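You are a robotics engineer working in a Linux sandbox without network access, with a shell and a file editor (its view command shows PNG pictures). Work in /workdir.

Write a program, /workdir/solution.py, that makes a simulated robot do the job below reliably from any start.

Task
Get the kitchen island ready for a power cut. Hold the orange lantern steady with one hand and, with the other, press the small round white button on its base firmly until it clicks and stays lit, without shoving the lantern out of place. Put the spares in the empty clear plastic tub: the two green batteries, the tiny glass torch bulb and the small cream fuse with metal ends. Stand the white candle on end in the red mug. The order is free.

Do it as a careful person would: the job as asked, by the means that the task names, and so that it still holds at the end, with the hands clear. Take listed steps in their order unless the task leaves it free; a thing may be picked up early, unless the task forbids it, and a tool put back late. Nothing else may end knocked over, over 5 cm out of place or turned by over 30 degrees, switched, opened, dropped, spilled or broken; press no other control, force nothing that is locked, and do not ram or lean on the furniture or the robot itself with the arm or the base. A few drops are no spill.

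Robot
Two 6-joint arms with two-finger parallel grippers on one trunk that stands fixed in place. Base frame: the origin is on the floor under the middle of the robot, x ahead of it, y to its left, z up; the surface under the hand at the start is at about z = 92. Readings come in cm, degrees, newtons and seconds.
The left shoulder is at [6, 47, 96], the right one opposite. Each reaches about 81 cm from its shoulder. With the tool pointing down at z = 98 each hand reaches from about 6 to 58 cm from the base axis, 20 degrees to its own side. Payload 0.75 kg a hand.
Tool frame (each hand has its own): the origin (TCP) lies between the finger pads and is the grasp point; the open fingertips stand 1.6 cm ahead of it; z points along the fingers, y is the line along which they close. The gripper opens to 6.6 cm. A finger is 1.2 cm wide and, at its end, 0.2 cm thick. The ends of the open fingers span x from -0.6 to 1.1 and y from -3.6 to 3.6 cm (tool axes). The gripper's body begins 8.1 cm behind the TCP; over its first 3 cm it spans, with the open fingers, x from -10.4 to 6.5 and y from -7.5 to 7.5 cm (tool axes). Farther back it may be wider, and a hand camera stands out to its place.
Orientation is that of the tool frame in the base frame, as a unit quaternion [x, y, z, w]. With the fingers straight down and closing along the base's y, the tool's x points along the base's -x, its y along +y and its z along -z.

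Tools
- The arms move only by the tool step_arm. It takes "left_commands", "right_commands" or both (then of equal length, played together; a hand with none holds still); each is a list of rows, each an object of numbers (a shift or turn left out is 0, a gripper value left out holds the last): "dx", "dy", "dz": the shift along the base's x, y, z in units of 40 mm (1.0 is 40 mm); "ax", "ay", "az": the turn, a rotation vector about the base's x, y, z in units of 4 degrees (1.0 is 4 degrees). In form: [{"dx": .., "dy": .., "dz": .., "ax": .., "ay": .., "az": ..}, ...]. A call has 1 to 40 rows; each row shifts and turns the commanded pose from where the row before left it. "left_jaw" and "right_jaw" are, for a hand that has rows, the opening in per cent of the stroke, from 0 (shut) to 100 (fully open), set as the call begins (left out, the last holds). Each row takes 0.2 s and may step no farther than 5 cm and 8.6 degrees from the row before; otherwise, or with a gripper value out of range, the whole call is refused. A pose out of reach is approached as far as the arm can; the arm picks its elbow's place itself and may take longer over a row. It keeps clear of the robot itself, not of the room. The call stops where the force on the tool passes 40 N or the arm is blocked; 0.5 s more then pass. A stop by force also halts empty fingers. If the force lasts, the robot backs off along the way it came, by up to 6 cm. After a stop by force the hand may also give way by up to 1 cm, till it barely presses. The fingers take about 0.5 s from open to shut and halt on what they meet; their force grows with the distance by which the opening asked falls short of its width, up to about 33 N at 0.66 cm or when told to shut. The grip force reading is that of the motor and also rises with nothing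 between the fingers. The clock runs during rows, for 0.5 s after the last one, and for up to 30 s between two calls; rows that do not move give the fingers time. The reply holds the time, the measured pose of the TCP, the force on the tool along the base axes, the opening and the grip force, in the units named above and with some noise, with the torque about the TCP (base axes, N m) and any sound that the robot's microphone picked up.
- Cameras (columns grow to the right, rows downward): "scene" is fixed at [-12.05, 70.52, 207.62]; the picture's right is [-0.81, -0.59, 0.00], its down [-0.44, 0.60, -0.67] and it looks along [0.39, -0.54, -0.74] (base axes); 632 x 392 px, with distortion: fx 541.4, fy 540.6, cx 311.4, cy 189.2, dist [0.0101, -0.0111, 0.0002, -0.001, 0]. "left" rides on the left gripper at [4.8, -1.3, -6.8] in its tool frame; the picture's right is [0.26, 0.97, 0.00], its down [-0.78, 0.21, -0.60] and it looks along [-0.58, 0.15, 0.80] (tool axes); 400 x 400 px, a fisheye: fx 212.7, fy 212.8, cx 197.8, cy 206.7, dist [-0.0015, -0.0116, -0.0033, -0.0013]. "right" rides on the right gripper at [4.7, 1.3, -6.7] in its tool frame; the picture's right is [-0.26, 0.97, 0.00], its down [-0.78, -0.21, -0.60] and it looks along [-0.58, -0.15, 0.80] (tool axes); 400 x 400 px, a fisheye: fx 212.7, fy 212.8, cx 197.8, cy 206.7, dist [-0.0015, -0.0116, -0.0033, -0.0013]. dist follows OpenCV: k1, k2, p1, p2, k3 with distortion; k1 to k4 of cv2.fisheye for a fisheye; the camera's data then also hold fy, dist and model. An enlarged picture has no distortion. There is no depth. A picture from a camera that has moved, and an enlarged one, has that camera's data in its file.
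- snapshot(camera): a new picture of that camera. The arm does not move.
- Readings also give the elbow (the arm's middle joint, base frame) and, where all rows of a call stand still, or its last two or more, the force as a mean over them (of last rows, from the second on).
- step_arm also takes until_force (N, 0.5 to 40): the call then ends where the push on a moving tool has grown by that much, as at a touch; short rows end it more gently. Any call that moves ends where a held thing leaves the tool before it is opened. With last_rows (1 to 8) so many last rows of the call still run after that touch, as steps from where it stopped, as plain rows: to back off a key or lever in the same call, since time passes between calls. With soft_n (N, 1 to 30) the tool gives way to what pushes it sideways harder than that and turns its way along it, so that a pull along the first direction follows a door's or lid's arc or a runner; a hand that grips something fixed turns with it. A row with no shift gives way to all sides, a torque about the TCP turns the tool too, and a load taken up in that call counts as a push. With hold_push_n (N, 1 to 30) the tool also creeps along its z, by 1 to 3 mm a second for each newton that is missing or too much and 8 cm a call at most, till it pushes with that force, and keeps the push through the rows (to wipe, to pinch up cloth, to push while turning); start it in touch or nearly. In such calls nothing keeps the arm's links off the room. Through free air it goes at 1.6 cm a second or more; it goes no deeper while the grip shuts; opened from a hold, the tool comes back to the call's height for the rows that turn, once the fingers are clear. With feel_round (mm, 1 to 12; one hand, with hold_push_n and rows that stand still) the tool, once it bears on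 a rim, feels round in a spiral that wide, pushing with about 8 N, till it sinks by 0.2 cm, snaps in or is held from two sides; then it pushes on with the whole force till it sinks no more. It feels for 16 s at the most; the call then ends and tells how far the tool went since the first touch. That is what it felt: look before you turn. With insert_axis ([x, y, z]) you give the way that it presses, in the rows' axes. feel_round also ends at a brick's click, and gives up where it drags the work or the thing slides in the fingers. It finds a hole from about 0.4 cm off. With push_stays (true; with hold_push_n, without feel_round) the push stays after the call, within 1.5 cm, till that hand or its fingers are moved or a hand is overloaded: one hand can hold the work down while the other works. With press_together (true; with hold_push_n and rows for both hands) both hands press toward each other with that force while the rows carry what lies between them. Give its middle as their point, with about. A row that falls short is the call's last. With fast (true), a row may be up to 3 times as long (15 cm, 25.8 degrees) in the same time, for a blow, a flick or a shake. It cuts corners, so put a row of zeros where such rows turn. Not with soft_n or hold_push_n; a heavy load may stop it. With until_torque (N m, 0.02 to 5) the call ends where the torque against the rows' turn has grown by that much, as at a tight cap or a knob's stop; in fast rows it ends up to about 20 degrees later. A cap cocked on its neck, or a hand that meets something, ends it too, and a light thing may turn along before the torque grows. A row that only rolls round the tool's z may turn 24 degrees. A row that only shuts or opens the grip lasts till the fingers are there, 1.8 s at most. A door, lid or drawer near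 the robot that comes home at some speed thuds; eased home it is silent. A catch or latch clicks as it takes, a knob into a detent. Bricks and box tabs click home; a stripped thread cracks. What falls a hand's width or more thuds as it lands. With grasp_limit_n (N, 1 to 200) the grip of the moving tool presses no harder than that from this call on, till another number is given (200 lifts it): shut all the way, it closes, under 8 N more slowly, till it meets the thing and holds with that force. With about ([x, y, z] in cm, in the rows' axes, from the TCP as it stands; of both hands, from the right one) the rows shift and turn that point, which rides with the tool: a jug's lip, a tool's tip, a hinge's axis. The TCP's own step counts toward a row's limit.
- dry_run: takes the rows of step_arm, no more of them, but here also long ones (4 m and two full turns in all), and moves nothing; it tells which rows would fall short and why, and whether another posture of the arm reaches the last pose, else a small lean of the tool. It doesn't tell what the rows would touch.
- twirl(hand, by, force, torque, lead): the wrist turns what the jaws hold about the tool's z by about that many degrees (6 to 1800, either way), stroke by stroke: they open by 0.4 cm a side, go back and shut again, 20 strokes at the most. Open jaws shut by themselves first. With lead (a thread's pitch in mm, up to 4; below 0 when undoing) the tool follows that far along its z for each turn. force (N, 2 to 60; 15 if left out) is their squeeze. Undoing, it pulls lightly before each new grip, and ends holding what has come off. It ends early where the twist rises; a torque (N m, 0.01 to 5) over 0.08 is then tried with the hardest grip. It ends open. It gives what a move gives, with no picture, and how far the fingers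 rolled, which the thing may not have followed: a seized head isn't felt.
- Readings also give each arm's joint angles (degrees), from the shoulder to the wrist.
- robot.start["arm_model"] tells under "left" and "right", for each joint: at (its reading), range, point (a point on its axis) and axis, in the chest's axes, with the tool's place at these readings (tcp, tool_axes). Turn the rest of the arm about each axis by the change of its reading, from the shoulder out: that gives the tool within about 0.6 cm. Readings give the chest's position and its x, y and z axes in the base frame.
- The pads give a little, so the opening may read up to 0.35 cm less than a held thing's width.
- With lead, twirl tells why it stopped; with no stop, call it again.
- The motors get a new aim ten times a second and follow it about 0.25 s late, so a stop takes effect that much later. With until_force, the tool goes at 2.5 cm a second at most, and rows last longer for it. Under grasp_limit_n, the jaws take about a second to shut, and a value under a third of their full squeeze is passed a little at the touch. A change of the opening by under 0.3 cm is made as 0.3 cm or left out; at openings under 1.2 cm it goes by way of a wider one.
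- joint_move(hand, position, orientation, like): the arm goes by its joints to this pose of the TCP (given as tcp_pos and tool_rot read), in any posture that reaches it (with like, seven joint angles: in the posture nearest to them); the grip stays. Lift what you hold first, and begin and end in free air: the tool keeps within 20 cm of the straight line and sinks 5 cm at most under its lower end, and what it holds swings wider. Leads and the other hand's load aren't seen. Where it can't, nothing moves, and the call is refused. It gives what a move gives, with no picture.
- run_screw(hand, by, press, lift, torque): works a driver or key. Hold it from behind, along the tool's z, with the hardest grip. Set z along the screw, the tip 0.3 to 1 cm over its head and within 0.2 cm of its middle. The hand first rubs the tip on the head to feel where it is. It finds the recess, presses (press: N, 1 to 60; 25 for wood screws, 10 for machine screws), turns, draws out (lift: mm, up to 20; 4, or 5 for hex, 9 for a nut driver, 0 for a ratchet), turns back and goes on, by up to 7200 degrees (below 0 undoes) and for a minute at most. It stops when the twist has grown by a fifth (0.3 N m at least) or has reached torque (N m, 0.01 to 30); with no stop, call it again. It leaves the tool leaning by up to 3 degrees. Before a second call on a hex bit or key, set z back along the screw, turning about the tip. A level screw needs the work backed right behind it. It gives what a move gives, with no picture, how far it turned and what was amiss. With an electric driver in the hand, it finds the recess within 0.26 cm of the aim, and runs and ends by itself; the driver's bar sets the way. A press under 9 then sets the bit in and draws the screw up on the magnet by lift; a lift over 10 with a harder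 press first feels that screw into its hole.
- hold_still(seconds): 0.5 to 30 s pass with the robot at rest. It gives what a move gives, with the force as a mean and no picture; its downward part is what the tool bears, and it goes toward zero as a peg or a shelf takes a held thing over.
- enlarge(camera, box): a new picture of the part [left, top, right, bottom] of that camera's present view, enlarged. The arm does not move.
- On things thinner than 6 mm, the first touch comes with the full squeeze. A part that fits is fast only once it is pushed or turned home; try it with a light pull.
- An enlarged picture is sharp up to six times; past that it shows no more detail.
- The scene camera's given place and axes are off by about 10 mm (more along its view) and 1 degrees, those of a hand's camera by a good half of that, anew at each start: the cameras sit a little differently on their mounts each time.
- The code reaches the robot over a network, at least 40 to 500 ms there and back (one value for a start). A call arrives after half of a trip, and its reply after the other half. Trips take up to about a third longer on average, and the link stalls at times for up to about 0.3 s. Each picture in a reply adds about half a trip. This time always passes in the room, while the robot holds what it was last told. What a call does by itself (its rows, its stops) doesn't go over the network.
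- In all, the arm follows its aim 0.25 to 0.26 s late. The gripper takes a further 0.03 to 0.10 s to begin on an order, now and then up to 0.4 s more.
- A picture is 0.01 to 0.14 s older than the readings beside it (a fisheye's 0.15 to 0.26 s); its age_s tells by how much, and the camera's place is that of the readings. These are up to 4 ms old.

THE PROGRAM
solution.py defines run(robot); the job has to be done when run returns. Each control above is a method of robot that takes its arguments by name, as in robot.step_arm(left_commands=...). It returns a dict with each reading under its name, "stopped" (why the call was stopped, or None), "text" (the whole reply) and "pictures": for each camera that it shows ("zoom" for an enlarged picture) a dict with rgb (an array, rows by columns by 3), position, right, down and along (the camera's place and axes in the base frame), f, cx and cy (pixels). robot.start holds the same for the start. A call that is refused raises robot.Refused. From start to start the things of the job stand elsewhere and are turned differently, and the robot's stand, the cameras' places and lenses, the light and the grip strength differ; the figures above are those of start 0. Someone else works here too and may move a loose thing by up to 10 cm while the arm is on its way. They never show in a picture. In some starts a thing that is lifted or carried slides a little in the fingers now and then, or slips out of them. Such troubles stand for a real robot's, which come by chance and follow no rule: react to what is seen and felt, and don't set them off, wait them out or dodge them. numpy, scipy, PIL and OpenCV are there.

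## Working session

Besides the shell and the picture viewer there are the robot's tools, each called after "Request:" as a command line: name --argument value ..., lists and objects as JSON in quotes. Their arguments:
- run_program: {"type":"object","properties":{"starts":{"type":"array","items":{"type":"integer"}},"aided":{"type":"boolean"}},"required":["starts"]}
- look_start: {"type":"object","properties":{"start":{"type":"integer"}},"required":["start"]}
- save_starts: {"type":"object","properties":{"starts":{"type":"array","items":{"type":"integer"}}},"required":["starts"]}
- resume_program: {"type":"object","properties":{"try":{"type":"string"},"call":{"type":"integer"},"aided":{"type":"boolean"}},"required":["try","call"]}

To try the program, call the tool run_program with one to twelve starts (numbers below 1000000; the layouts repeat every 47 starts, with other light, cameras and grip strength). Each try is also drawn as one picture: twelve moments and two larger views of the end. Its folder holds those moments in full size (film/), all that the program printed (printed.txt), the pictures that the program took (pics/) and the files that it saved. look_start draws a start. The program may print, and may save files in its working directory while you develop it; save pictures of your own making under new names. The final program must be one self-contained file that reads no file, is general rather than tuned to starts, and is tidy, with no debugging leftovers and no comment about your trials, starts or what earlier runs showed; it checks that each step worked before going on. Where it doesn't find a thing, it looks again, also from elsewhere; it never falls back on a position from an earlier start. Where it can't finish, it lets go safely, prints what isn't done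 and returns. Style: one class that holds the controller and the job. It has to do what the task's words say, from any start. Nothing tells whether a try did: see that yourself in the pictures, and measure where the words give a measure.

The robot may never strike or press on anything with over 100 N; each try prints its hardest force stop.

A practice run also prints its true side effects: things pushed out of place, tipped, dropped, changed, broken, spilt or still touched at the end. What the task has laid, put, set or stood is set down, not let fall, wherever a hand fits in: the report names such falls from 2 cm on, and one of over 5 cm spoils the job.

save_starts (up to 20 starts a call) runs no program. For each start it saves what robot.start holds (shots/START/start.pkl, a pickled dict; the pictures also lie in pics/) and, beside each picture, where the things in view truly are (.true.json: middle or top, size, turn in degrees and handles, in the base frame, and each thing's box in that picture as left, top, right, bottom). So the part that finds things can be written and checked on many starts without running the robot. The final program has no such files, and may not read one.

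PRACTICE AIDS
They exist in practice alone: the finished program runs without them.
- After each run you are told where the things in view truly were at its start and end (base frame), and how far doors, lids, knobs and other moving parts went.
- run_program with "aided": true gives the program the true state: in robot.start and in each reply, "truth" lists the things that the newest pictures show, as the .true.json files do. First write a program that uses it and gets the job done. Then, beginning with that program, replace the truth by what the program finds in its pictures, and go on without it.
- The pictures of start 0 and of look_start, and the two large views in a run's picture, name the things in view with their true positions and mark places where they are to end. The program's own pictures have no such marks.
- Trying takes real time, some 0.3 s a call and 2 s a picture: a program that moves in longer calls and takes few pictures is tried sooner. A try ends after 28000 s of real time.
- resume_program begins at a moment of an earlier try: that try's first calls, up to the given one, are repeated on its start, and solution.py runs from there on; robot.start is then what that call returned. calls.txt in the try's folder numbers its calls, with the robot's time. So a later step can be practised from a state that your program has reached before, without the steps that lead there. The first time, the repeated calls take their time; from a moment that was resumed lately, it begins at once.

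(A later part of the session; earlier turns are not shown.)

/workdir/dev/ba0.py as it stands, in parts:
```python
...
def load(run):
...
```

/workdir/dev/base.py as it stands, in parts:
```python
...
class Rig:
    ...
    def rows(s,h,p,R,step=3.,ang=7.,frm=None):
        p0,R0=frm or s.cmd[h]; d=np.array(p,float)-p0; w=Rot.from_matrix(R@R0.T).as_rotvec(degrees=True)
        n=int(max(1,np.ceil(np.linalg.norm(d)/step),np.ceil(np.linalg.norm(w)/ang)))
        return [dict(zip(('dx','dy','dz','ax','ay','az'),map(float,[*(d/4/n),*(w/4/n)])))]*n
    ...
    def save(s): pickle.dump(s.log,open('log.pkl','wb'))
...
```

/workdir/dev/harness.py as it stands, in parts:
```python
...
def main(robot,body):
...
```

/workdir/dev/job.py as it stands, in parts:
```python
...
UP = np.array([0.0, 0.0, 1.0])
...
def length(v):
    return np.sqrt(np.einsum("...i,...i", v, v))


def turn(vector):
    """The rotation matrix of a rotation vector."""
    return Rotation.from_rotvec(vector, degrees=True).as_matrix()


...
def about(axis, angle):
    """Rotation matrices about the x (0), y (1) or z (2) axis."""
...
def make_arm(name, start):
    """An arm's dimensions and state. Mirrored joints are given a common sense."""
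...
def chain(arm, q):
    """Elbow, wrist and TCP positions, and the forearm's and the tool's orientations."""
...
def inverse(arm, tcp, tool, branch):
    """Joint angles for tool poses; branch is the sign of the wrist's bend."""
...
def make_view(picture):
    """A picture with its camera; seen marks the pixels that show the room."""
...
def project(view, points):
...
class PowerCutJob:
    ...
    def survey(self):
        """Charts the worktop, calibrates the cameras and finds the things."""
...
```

View /workdir/runs/009_start25/film.png

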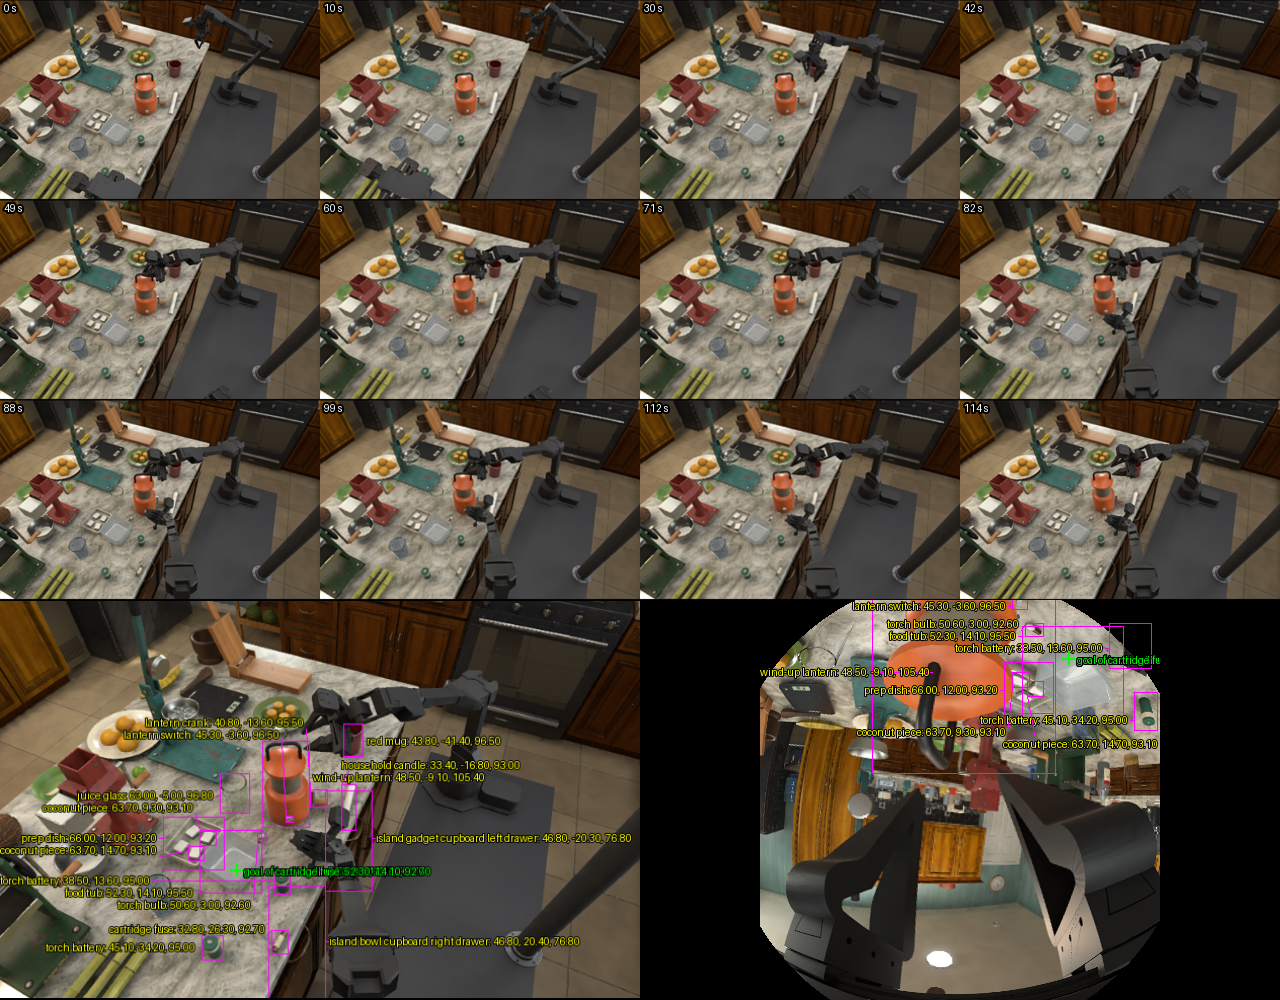

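```bash
cd /workdir && cat > dev/aims.py <<'EOF'
import sys,pickle; sys.path.insert(0,'/workdir/dev')
from job import *
np.set_printoptions(suppress=True,linewidth=200,precision=2)
def jac(arm,q):
    elbow,wrist,tcp,forearm,tool=chain(arm,q); across=about(2,q[0])[:,1]
    axes=np.array([UP,across,across,forearm[:,2],forearm[:,1],tool[:,2]])
    lev=tcp-np.array([arm.shoulder,arm.shoulder,elbow,wrist,wrist,wrist])
    return np.hstack([np.cross(axes,lev)/100,axes])
def series(run):
    log=pickle.load(open(run+'/log.pkl','rb')); st=log[0][2]; out={}
    for name in('left','right'):
        arm=make_arm(name,st); rows=[]
        pose=lambda r:(np.array(r[name+'_tcp_pos']),Rotation.from_quat(r[name+'_tool_rot']).as_matrix())
        p,R=pose(st)
        for i,(n,k,r) in enumerate(log):
            if name+'_tcp_pos' not in r: continue
            for row in k.get(name+'_commands',[]):
                p=p+4*np.array([row.get(a,0) for a in('dx','dy','dz')]); R=turn(4*np.array([row.get(a,0) for a in('ax','ay','az')]))@R
            if r.get('stopped'): p,R=pose(r)
            if name+'_commands' not in k: continue
            b=np.sign(r[name+'_joint angles'][5]); q=inverse(arm,*pose(r),b); a=inverse(arm,p,R,b)
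            w=np.r_[r.get(name+'_mean force',r[name+'_ft_force']),r[name+'_ft_torque']]
            rows.append((i,q,a-q,-jac(arm,q)@w,w))
        out[name]=rows
    return out
if __name__=='__main__':
    S=series(sys.argv[1]); name=sys.argv[2]; last=None
    for i,q,e,t,w in S[name]:
        if int(sys.argv[3])<=i<=int(sys.argv[4]): print(i,'dq',q-last if last is not None else '','e',e,'tau',t)
        last=q
EOF
python3 dev/aims.py runs/009_start1 right 0 56; python3 dev/aims.py runs/009_start25 left 50 72
```

```text
2 dq  e [-0.2  -0.62  0.38  0.19 -0.29 -0.04] tau [0.21 0.09 3.2  0.2  1.43 0.04]
16 dq [ 10.81  47.26 -31.6    2.23  -0.66  -2.25] e [ 0.1   0.24 -0.75  0.21  0.13 -0.13] tau [ 0.39 -1.51 -5.03  0.37 -3.52 -0.02]
18 dq [ 29.75  11.89 -14.12  14.45  -7.28 143.9 ] e [-0.29 -1.35  1.84  0.75 -2.21 -0.49] tau [-0.75 -1.75 -5.5   0.4  -4.76  0.04]
20 dq [ -43.37  -58.94   46.26   -9.3     9.11 -141.3 ] e [-0.21 -0.71  0.69  0.17  0.15 -0.46] tau [-0.26 -0.05  3.27 -0.61  2.56 -0.08]
21 dq [-0.01 -0.05  0.17 -0.06  0.02 -0.38] e [-0.21 -0.66  0.52  0.23  0.13 -0.08] tau [ 0.41 -0.    2.81  0.08  1.82 -0.01]
22 dq [ 31.01  54.32 -34.97  45.86 -52.58 -37.2 ] e [ 0.12  0.54 -2.02 -0.77  0.51  0.86] tau [-1.69  0.37 -2.99  0.5  -3.12  0.03]
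24 dq [  3.02   9.68 -12.06  -5.95  -0.6    6.26] e [ 0.12  0.37 -2.02 -0.52  0.75  1.09] tau [-1.51 -0.32 -4.02  0.46 -4.06 -0.02]
25 dq [ 0.04 -0.08  0.92  1.39 -0.27 -0.73] e [ 0.09 -1.96 -1.55 -0.44  0.99  0.74] tau [ 3.56 -0.77  4.04 -0.13  4.32  0.08]
26 dq [ 0.07 -0.41 -0.6  -0.84  0.15  0.62] e [-0.02 -1.74 -2.55 -0.69  1.79  0.98] tau [ 0.73 -4.45 -2.9   0.77 -0.31 -0.03]
27 dq [-0.09  0.01 -0.34  0.11  0.66 -0.09] e [-0.42  0.34 -1.01  0.14  1.18  0.05] tau [ 0.19  3.18  2.45 -0.47  0.85  0.04]
29 dq [-0.19  0.23 -0.11  0.21  0.06  0.04] e [-0.23  0.11 -0.9  -0.07  1.12  0.01] tau [-1.42  2.48  0.48 -0.19 -0.88  0.13]
31 dq [-0.04  0.49 -1.11 -0.55  0.98  0.78] e [-0.19 -0.06 -1.11 -0.14  0.82  0.2 ] tau [-2.69  0.57 -3.08  0.19 -3.53  0.02]
32 dq [-0.04  0.19 -0.45 -0.13  0.45  0.22] e [-0.15  0.1  -2.05 -0.63  1.08  0.96] tau [-3.21 -1.25 -4.99  0.38 -4.45 -0.06]
33 dq [ 0.08  0.56 -1.35 -1.09  0.91  1.37] e [-0.23 -0.07 -2.15 -0.16  0.91  0.58] tau [-3.6  -2.24 -5.95  0.46 -5.09 -0.09]
34 dq [-0.03  0.41 -0.84 -0.41  0.55  0.65] e [-0.2  -0.05 -2.84 -0.38  1.13  0.93] tau [-3.78 -3.28 -6.74  0.58 -5.51 -0.11]
35 dq [ 0.05  0.71 -1.52 -0.83  0.8   1.23] e [-0.25 -0.27 -2.96 -0.17  1.15  0.72] tau [-3.96 -4.47 -7.66  0.7  -6.03 -0.13]
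36 dq [-0.01  0.78 -1.63 -0.82  0.96  1.17] e [-0.24 -0.51 -3.07  0.03  1.06  0.6 ] tau [-4.02 -5.87 -8.71  0.87 -6.62 -0.15]
37 dq [ 0.14  0.56 -1.12 -0.65  0.73  0.35] e [0. 0. 0. 0. 0. 0.] tau [ 2.17  3.13  3.94 -0.32  2.92  0.05]
38 dq [-0.03  0.19 -0.61 -0.34  0.65  0.62] e [ 0.03  0.29 -1.04 -0.24  0.2   0.36] tau [-3.81 -3.67 -6.29  0.41 -5.29 -0.07]
40 dq [ 0.    0.04  0.09  0.26 -0.22 -0.26] e [ 0.03 -0.23  0.51  0.08 -0.44 -0.36] tau [ 1.03  1.59  2.66 -0.22  1.99  0.05]
41 dq [-0.08 -0.63  1.65  1.23 -1.39 -1.22] e [ 0.11 -0.03  0.41 -0.58  0.14 -0.1 ] tau [ 2.43  3.75  5.95 -0.7   4.56  0.05]
42 dq [-0.02 -0.36  0.86  0.52 -0.69 -0.55] e [ 0.13 -0.06  1.01 -0.52  0.07 -0.49] tau [ 2.37  3.73  6.27 -0.77  4.86  0.08]
43 dq [ 0.01 -0.68  1.46  0.73 -1.13 -1.05] e [ 0.11  0.27  0.93 -0.67  0.46 -0.38] tau [ 2.62  4.87  7.14 -0.95  5.05  0.09]
44 dq [-0.03 -0.61  1.32  0.77 -0.79 -1.06] e [ 0.14  0.56  0.93 -0.85  0.54 -0.24] tau [ 2.44  5.52  7.68 -1.17  5.14  0.04]
45 dq [ 0.02 -0.58  1.07  0.47 -0.58 -0.73] e [ 0.12  0.86  1.12 -0.74  0.44 -0.42] tau [ 2.49  6.38  8.14 -1.21  5.09  0.11]
46 dq [-0.05 -0.44  1.02  0.86 -0.65 -1.02] e [ 0.16  1.05  1.31 -1.01  0.43 -0.31] tau [ 2.35  7.23  8.72 -1.4   5.14  0.1 ]
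47 dq [-0.03 -0.45  0.98  0.57 -0.71 -0.81] e [ 0.19  1.27  1.49 -0.98  0.51 -0.41] tau [ 1.98  8.16  9.33 -1.62  5.11  0.11]
54 dq [ 0.   -0.74  1.48  0.88 -0.88 -1.2 ] e [ 0.19  1.81  1.12 -1.26  0.77 -0.11] tau [ 2.21  9.04  9.95 -1.74  5.16  0.16]
55 dq [-0.01 -0.76  1.53  1.02 -0.96 -1.29] e [ 0.2   2.39  0.67 -1.67  1.13  0.28] tau [ 2.15 10.   10.66 -1.91  5.2   0.17]
50 dq [-122.77   57.23    1.83   79.24  -70.84  -46.77] e [-0.3  -0.03 -0.23 -0.67  0.76  0.99] tau [-0.5   2.6   2.38 -0.44  0.19  0.06]
51 dq [-0.09  0.07  0.1   0.31  0.07 -0.2 ] e [-0.21 -0.1  -0.33 -0.98  0.68  1.2 ] tau [-0.19  2.83  2.75 -0.47  0.33  0.1 ]
53 dq [-0.88  4.4  -7.53 -5.88  1.89  5.92] e [-0.29  0.02 -1.47 -0.92  1.05  0.95] tau [-1.84  0.23 -4.06  0.73 -1.76 -0.06]
58 dq [ 0.03  0.45 -0.91 -0.72 -0.08  0.95] e [-0.29  0.01 -1.29 -0.62  1.18  0.53] tau [-2.17  0.19 -4.08  0.73 -1.88 -0.05]
59 dq [-0.09  0.38 -0.57 -0.    0.25  0.02] e [-0.17  0.06 -1.45 -1.05  0.98  1.04] tau [-2.27  0.32 -3.84  0.67 -1.9  -0.04]
60 dq [-0.26  0.8  -1.29 -1.13  0.54  1.09] e [ 0.13 -0.3  -0.9  -0.36  0.51  0.49] tau [-1.45  0.46 -3.98  0.74 -1.81 -0.04]
61 dq [ 0.02  0.5  -0.64 -0.06 -0.09  0.07] e [ 0.14 -0.36 -1.02 -0.73  0.66  0.96] tau [-1.28 -0.1  -4.39  0.83 -1.76 -0.05]
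62 dq [-0.03  0.4  -0.8  -0.96  0.24  1.15] e [ 0.2  -0.31 -0.98 -0.22  0.49  0.36] tau [-1.18  0.04 -4.93  0.92 -2.07 -0.09]
63 dq [ 0.09  0.33 -0.46 -0.04  0.28  0.04] e [ 0.14 -0.19 -1.29 -0.63  0.29  0.88] tau [-1.26  0.39 -5.35  1.   -2.43 -0.08]
64 dq [ 0.05  0.57 -0.92 -0.92  0.15  0.94] e [ 0.12 -0.31 -1.14 -0.16  0.21  0.49] tau [-1.42  0.6  -5.8   1.12 -2.74 -0.07]
65 dq [-0.01  0.51 -0.83 -0.47  0.16  0.68] e [ 0.16 -0.36 -1.1  -0.15  0.13  0.38] tau [-1.76  0.34 -6.1   1.13 -2.95 -0.11]
66 dq [ 0.01  0.35 -0.69 -0.53  0.09  0.42] e [ 0.18 -0.26 -1.19 -0.08  0.12  0.52] tau [-1.63  0.38 -6.35  1.25 -3.06 -0.04]
67 dq [ 0.04  0.54 -0.78 -0.57  0.04  0.7 ] e [ 0.18 -0.34 -1.21  0.02  0.18  0.4 ] tau [-1.34  0.53 -6.51  1.27 -3.22 -0.07]
68 dq [ 0.    0.39 -0.74 -0.48  0.12  0.58] e [ 0.2  -0.26 -1.28  0.04  0.15  0.39] tau [-1.52  0.38 -6.85  1.32 -3.36 -0.07]
70 dq [ 0.04 -3.07  7.63  5.56 -0.86 -6.18] e [-0.21 -2.56  0.24 -0.17  0.14 -0.06] tau [ 1.88 -2.13  3.19 -0.53  2.01  0.05]
71 dq [-0.41 -5.25  8.33  4.94 -0.33 -6.09] e [-0.23 -2.36  0.19 -0.37  0.09  0.13] tau [ 1.54 -2.14  3.03 -0.54  1.69  0.06]
```

```bash
cd /workdir && cat > /tmp/o.py <<'EOF'
import sys,pickle; sys.path.insert(0,'/workdir/dev')
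from job import *
from PIL import Image
rows=[]
for run in ('runs/009_start25','runs/009_start1'):
    log=pickle.load(open(run+'/log.pkl','rb'))
    P=[(i,k['camera'],r['pictures'][k['camera']]['rgb']) for i,(n,k,r) in enumerate(log) if n=='snapshot' and k['camera']!='scene' and i>21]
    print([(i,c) for i,c,_ in P])
    rows.append(np.hstack([p for _,_,p in P[:5]]))
Image.fromarray(np.vstack(rows)).save('/tmp/a.png')
EOF
python3 /tmp/o.py
```

```text
[(23, 'right'), (28, 'right'), (52, 'left'), (54, 'left'), (72, 'left')]
[(23, 'right'), (28, 'right'), (51, 'left'), (53, 'left'), (64, 'left')]
```

View /tmp/a.png

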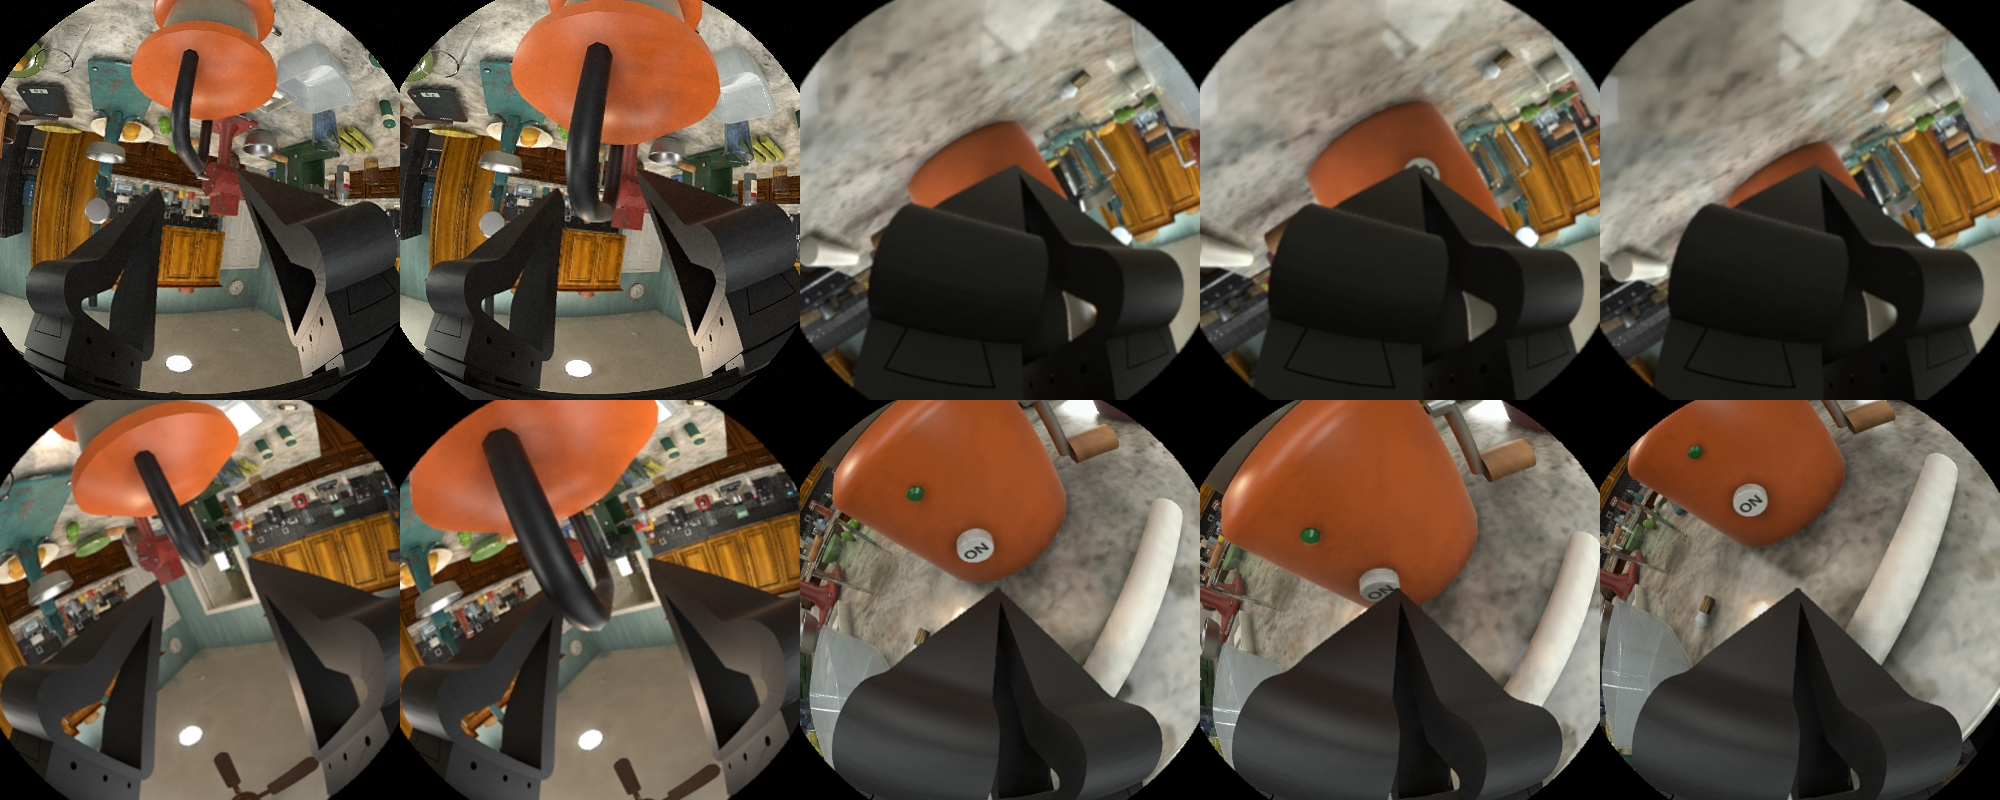

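```bash
cd /workdir && cat > /tmp/o.py <<'EOF'
import sys,pickle; sys.path.insert(0,'/workdir/dev')
from job import *
from PIL import Image
log=pickle.load(open('runs/009_start1/log.pkl','rb'))
P=[(i,k['camera'],make_view(list(r['pictures'].values())[0])) for i,(n,k,r) in enumerate(log) if n in('snapshot','enlarge') and k['camera']=='scene' and i>21]
out=[]
D=pickle.load(open('runs/009_start1/survey.pkl','rb'))
for v in [D['views'][0]]+[P[j][2] for j in (3,4,5,6,7)]:
    c=np.array([55,-3,104.]); u,w=project(v,c); s=length(c-v.position)/v.focal[0]*13
    out.append(cv2.warpAffine(np.clip(v.rgb,0,255).astype(np.uint8),np.array([[s,0,150-s*u],[0,s,200-s*w]]),(300,400),flags=cv2.INTER_CUBIC))
print([i for i,_,_ in P])
Image.fromarray(np.hstack(out)).save('/tmp/a.png')
print([t for t in log[-1][2]['truth'] if 'lantern' in t['name']])
EOF
python3 /tmp/o.py
```

```text
Traceback (most recent call last):
  File "/tmp/o.py", line 8, in <module>
    for v in [D['views'][0]]+[P[j][2] for j in (3,4,5,6,7)]:
                              ~^^^
IndexError: list index out of range
```

View /tmp/a.png

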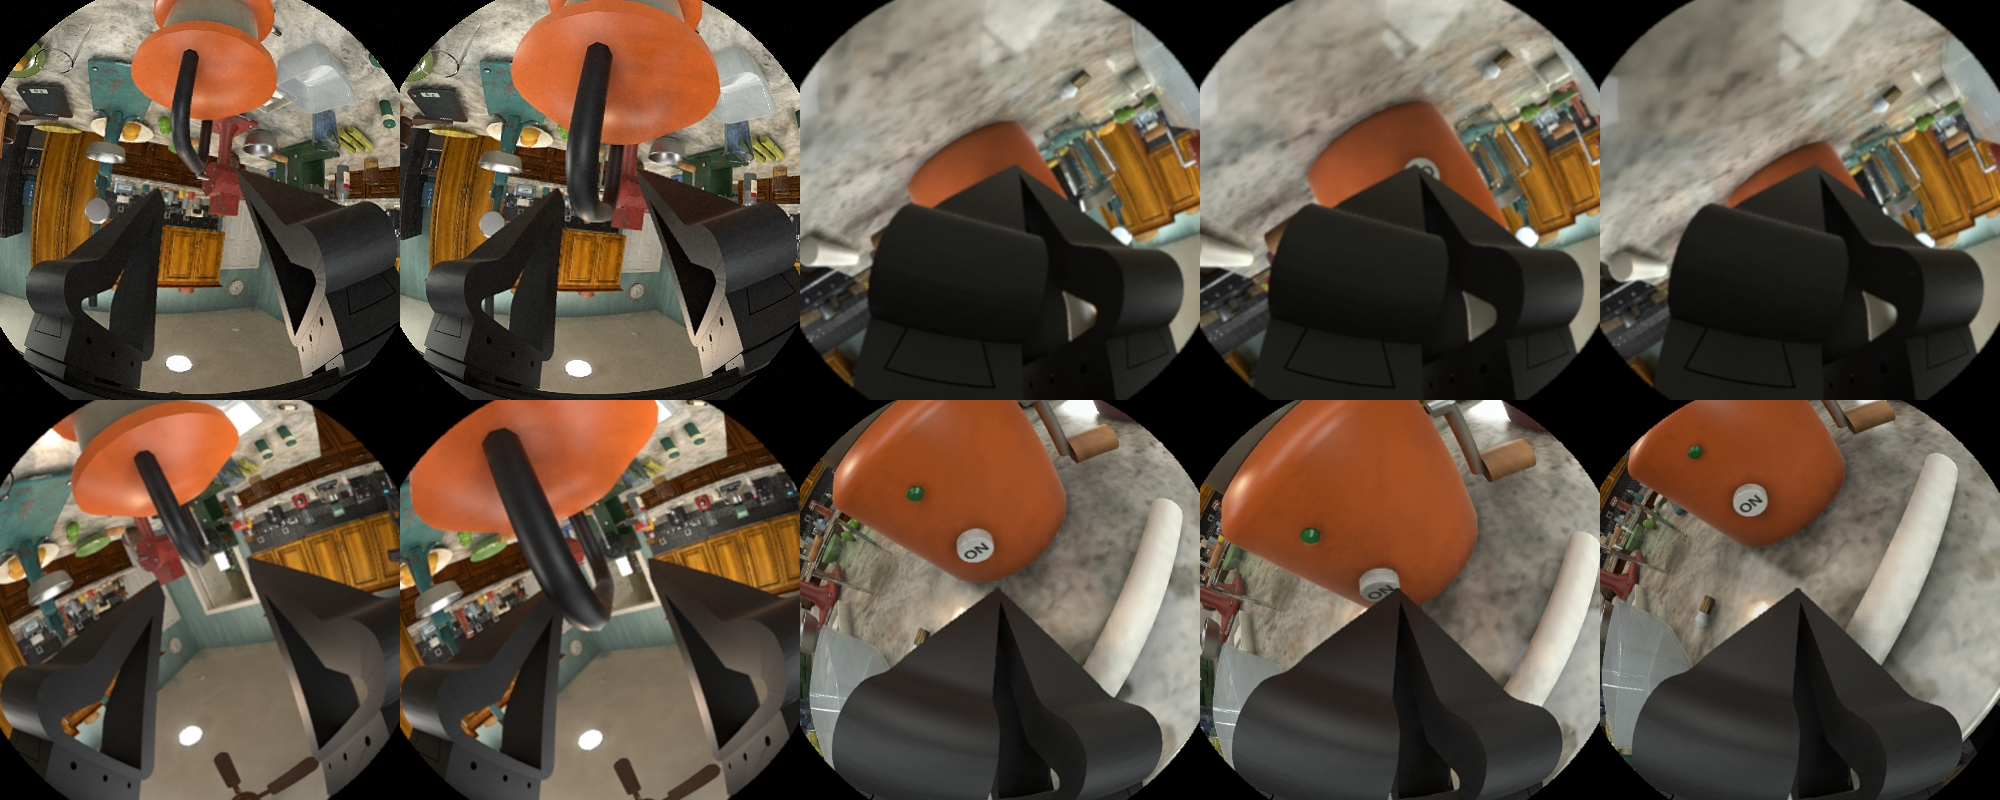

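```bash
cd /workdir && sed -i 's/\[P\[j\]\[2\] for j in (3,4,5,6,7)\]/[p[2] for p in P[2:]]/' /tmp/o.py && python3 /tmp/o.py; sed -n 58,75p runs/009_start1/calls.txt | cut -c1-150
```

```text
[30, 39, 48, 56, 61, 65, 71]
[{'name': 'wind-up lantern', 'centre': [55.4, -2.6, 105.4], 'size': [12.0, 12.0, 26.8], 'yaw': -121.0, 'tilt': 0, 'foot_top_z': [92.0, 118.8], 'handles': [[55.4, -2.6, 118.2]]}, {'name': 'lantern switch', 'centre': [50.0, 0.6, 96.5], 'handles': [[49.6, 0.8, 96.5]], 'moves': 'slides', 'axis': [0.86, -0.51, 0.0], 'now': -0.0, 'shut_open': [0.0, 0.4]}, {'name': 'lantern crank', 'centre': [50.8, -10.3, 95.5], 'handles': [[50.5, -10.8, 94.6]], 'moves': 'turns', 'axis': [0.51, 0.86, 0.0], 'pivot': [52.3, -7.9, 99.8], 'now': -0.0, 'shut_open': [0.0, 360.0]}]
58 88.0 s step_arm
59 89.4 s step_arm
60 90.8 s step_arm
61 90.9 s snapshot
62 92.3 s step_arm
63 93.8 s step_arm
64 93.9 s snapshot
65 94.2 s snapshot
66 95.7 s step_arm
67 97.1 s step_arm
68 99.3 s step_arm
69 100.3 s step_arm
70 101.4 s step_arm
71 101.5 s snapshot
```

View /tmp/a.png

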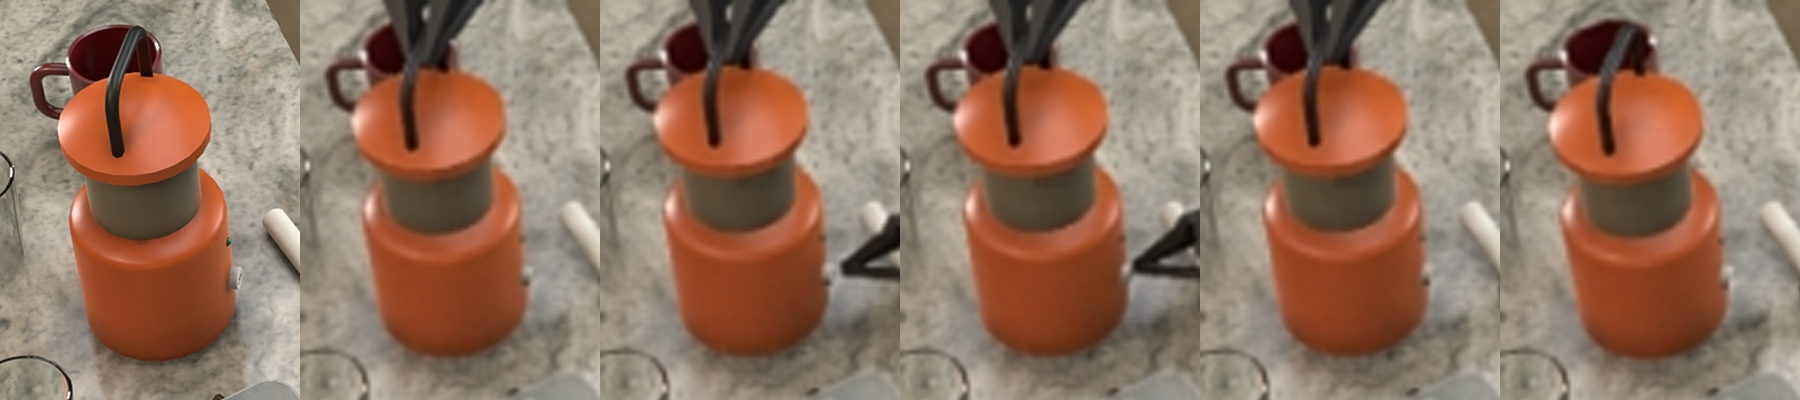

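```bash
cd /workdir && cp solution.py dev/exp_lantern1.py && cat > solution.py <<'EOF'
import sys; sys.path.insert(0,'/workdir/dev')
from job import *
import harness
def body(r):
    def nudge(name,shift):
        return r.step_arm(**{name+'_commands':[dict(zip(("dx","dy","dz"),(np.array(shift)/8).tolist()))]*2+[{'dx':0.0}]*2})
    def tell():
        T=r.snapshot(camera='scene')['truth']; print('   ',[(t['centre'],t.get('tilt'),t.get('now'),[k for k in t if k not in('name','centre','size','yaw','tilt','foot_top_z','handles','moves','axis','now','shut_open')]) for t in T if t['name'] in('wind-up lantern','lantern switch')])
    a=np.array([0.86,-0.51,0])
    for k in range(6):
        x=nudge('left',0.2*a); print(k,np.array(x['left_tcp_pos'])@a,np.array(x['left_mean force'])@a,x.get('heard')); tell()
    x=nudge('left',-4*a); print(x.get('heard')); tell(); r.snapshot(camera='left'); r.hold_still(seconds=5); tell(); r.snapshot(camera='left')
def run(robot): harness.main(robot,body)
EOF
```

```text
(no output)
```

Request:
resume_program --try "009_start1" --call 60 --aided true

```text
start 1: the program ran to its end; ended at 108 s after 18 calls; force stops 1, the hardest at 40 N; side effects: lantern is still touched; picture: runs/010_start1/film.png
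truly, at the start (base frame, cm): wind-up lantern middle [55.0, -3.0, 105.4], turned -120.0 degrees; lantern switch middle [49.5, 0.2, 96.5], slid to -0.0 (shut 0.0, open 0.4); torch battery middle [46.6, 47.3, 95.0], turned -43.0 degrees; food tub middle [54.3, 19.5, 95.5], turned 102.0 degrees; torch battery middle [54.9, 49.6, 95.0], turned 149.0 degrees; cartridge fuse middle [42.0, 35.3, 92.7], turned 51.0 degrees; household candle middle [42.4, -0.4, 93.0], turned -170.0 degrees; red mug middle [54.1, -24.4, 96.5], turned -20.0 degrees; juice glass middle [67.0, 45.0, 96.8], turned 90.0 degrees; island gadget cupboard right drawer middle [51.8, -46.6, 76.8], slid to 0.0 (shut 0.0, open 30.0)
truly, at the end (base frame, cm): wind-up lantern middle [55.3, -3.2, 105.6], turned -125.0 degrees; lantern switch middle [50.3, 0.5, 96.6], slid to -0.0 (shut 0.0, open 0.4); torch battery middle [46.6, 47.3, 95.0], turned -43.0 degrees; food tub middle [54.3, 19.5, 95.5], turned 102.0 degrees; torch battery middle [54.9, 49.6, 95.0], turned 149.0 degrees; torch bulb middle [53.2, 9.3, 92.6], turned -155.0 degrees; cartridge fuse middle [42.0, 35.3, 92.7], turned 51.0 degrees; household candle middle [42.4, -0.4, 93.0], turned -170.0 degrees; red mug middle [54.1, -24.4, 96.5], turned -20.0 degrees; lantern crank middle [50.5, -10.4, 95.4], turned to 0.0 degrees (shut 0.0, open 360.0); juice glass middle [68.0, 10.0, 96.8], turned 90.0 degrees; juice glass middle [67.0, -13.0, 96.8], turned 90.0 degrees; coconut piece middle [68.7, 24.3, 93.1], turned 96.0 degrees; coconut piece middle [73.3, 24.3, 93.1], turned 78.0 degrees; prep dish middle [71.0, 27.0, 93.2], turned 90.0 degrees; coconut piece middle [68.7, 29.7, 93.1], turned 105.0 degrees
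truly, parts that move: lantern switch slides from 0 (shut) to 4 (open) mm: -0 at the start, -0 to 3.4 on the way, -0 at the end; island gadget cupboard right drawer slides from 0 (shut) to 300 (open) mm: 0 at the start, 0 to 0 on the way, 0 at the end; island bowl cupboard right drawer slides from 0 (shut) to 300 (open) mm: 0 at the start, 0 to 0 on the way, 0 at the end; lantern crank turns from 0 (shut) to 360 (open) degrees: 0 at the start, 0 to 0 on the way, 0 at the end; island gadget cupboard left drawer slides from 0 (shut) to 300 (open) mm: 0 at the start, 0 to 0 on the way, 0 at the end
```

```bash
cd /workdir && cat runs/010_start1/log.txt; cat > /tmp/o.py <<'EOF'
import sys,pickle; sys.path.insert(0,'/workdir/dev')
from job import *
from PIL import Image
log=pickle.load(open('runs/010_start1/log.pkl','rb'))
P=[(i,k['camera'],make_view(list(r['pictures'].values())[0])) for i,(n,k,r) in enumerate(log) if n in('snapshot','enlarge')]
out=[]
for i,cam,v in P:
    if cam!='scene': out.append(v.rgb); continue
    c=np.array([55,-3,104.]); u,w=project(v,c); s=length(c-v.position)/v.focal[0]*10
    out.append(cv2.warpAffine(np.clip(v.rgb,0,255).astype(np.uint8),np.array([[s,0,80-s*u],[0,s,200-s*w]]),(160,400),flags=cv2.INTER_CUBIC))
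Image.fromarray(np.hstack(out)).save('/tmp/a.png')
EOF
python3 /tmp/o.py
```

```text
0 40.9744 -17.3351 None
    [([55.0, -2.9, 105.6], 2, None, []), ([49.9, 0.5, 96.6], None, 0.05, [])]
   SOUND 3 heard click
1 41.1391 -18.4569 click
    [([55.1, -2.9, 105.6], 2, None, []), ([50.0, 0.4, 96.6], None, 0.2, [])]
2 41.319100000000006 -20.5551 None
    [([55.1, -3.0, 105.6], 2, None, []), ([50.2, 0.3, 96.6], None, 0.34, [])]
3 41.5007 -21.8787 None
    [([55.2, -3.2, 105.6], 2, None, []), ([50.2, 0.5, 96.6], None, 0.08, [])]
4 41.594699999999996 -24.2606 None
    [([55.3, -3.2, 105.6], 2, None, []), ([50.2, 0.5, 96.6], None, -0.0, [])]
5 41.8726 -23.3935 None
    [([55.4, -3.4, 105.6], 2, None, []), ([50.5, 0.5, 96.6], None, -0.0, [])]
None
    [([55.3, -3.3, 105.6], 1, None, []), ([50.3, 0.5, 96.6], None, -0.0, [])]
    [([55.3, -3.2, 105.6], 1, None, []), ([50.3, 0.5, 96.6], None, -0.0, [])]
real time 35 cpu 1
```

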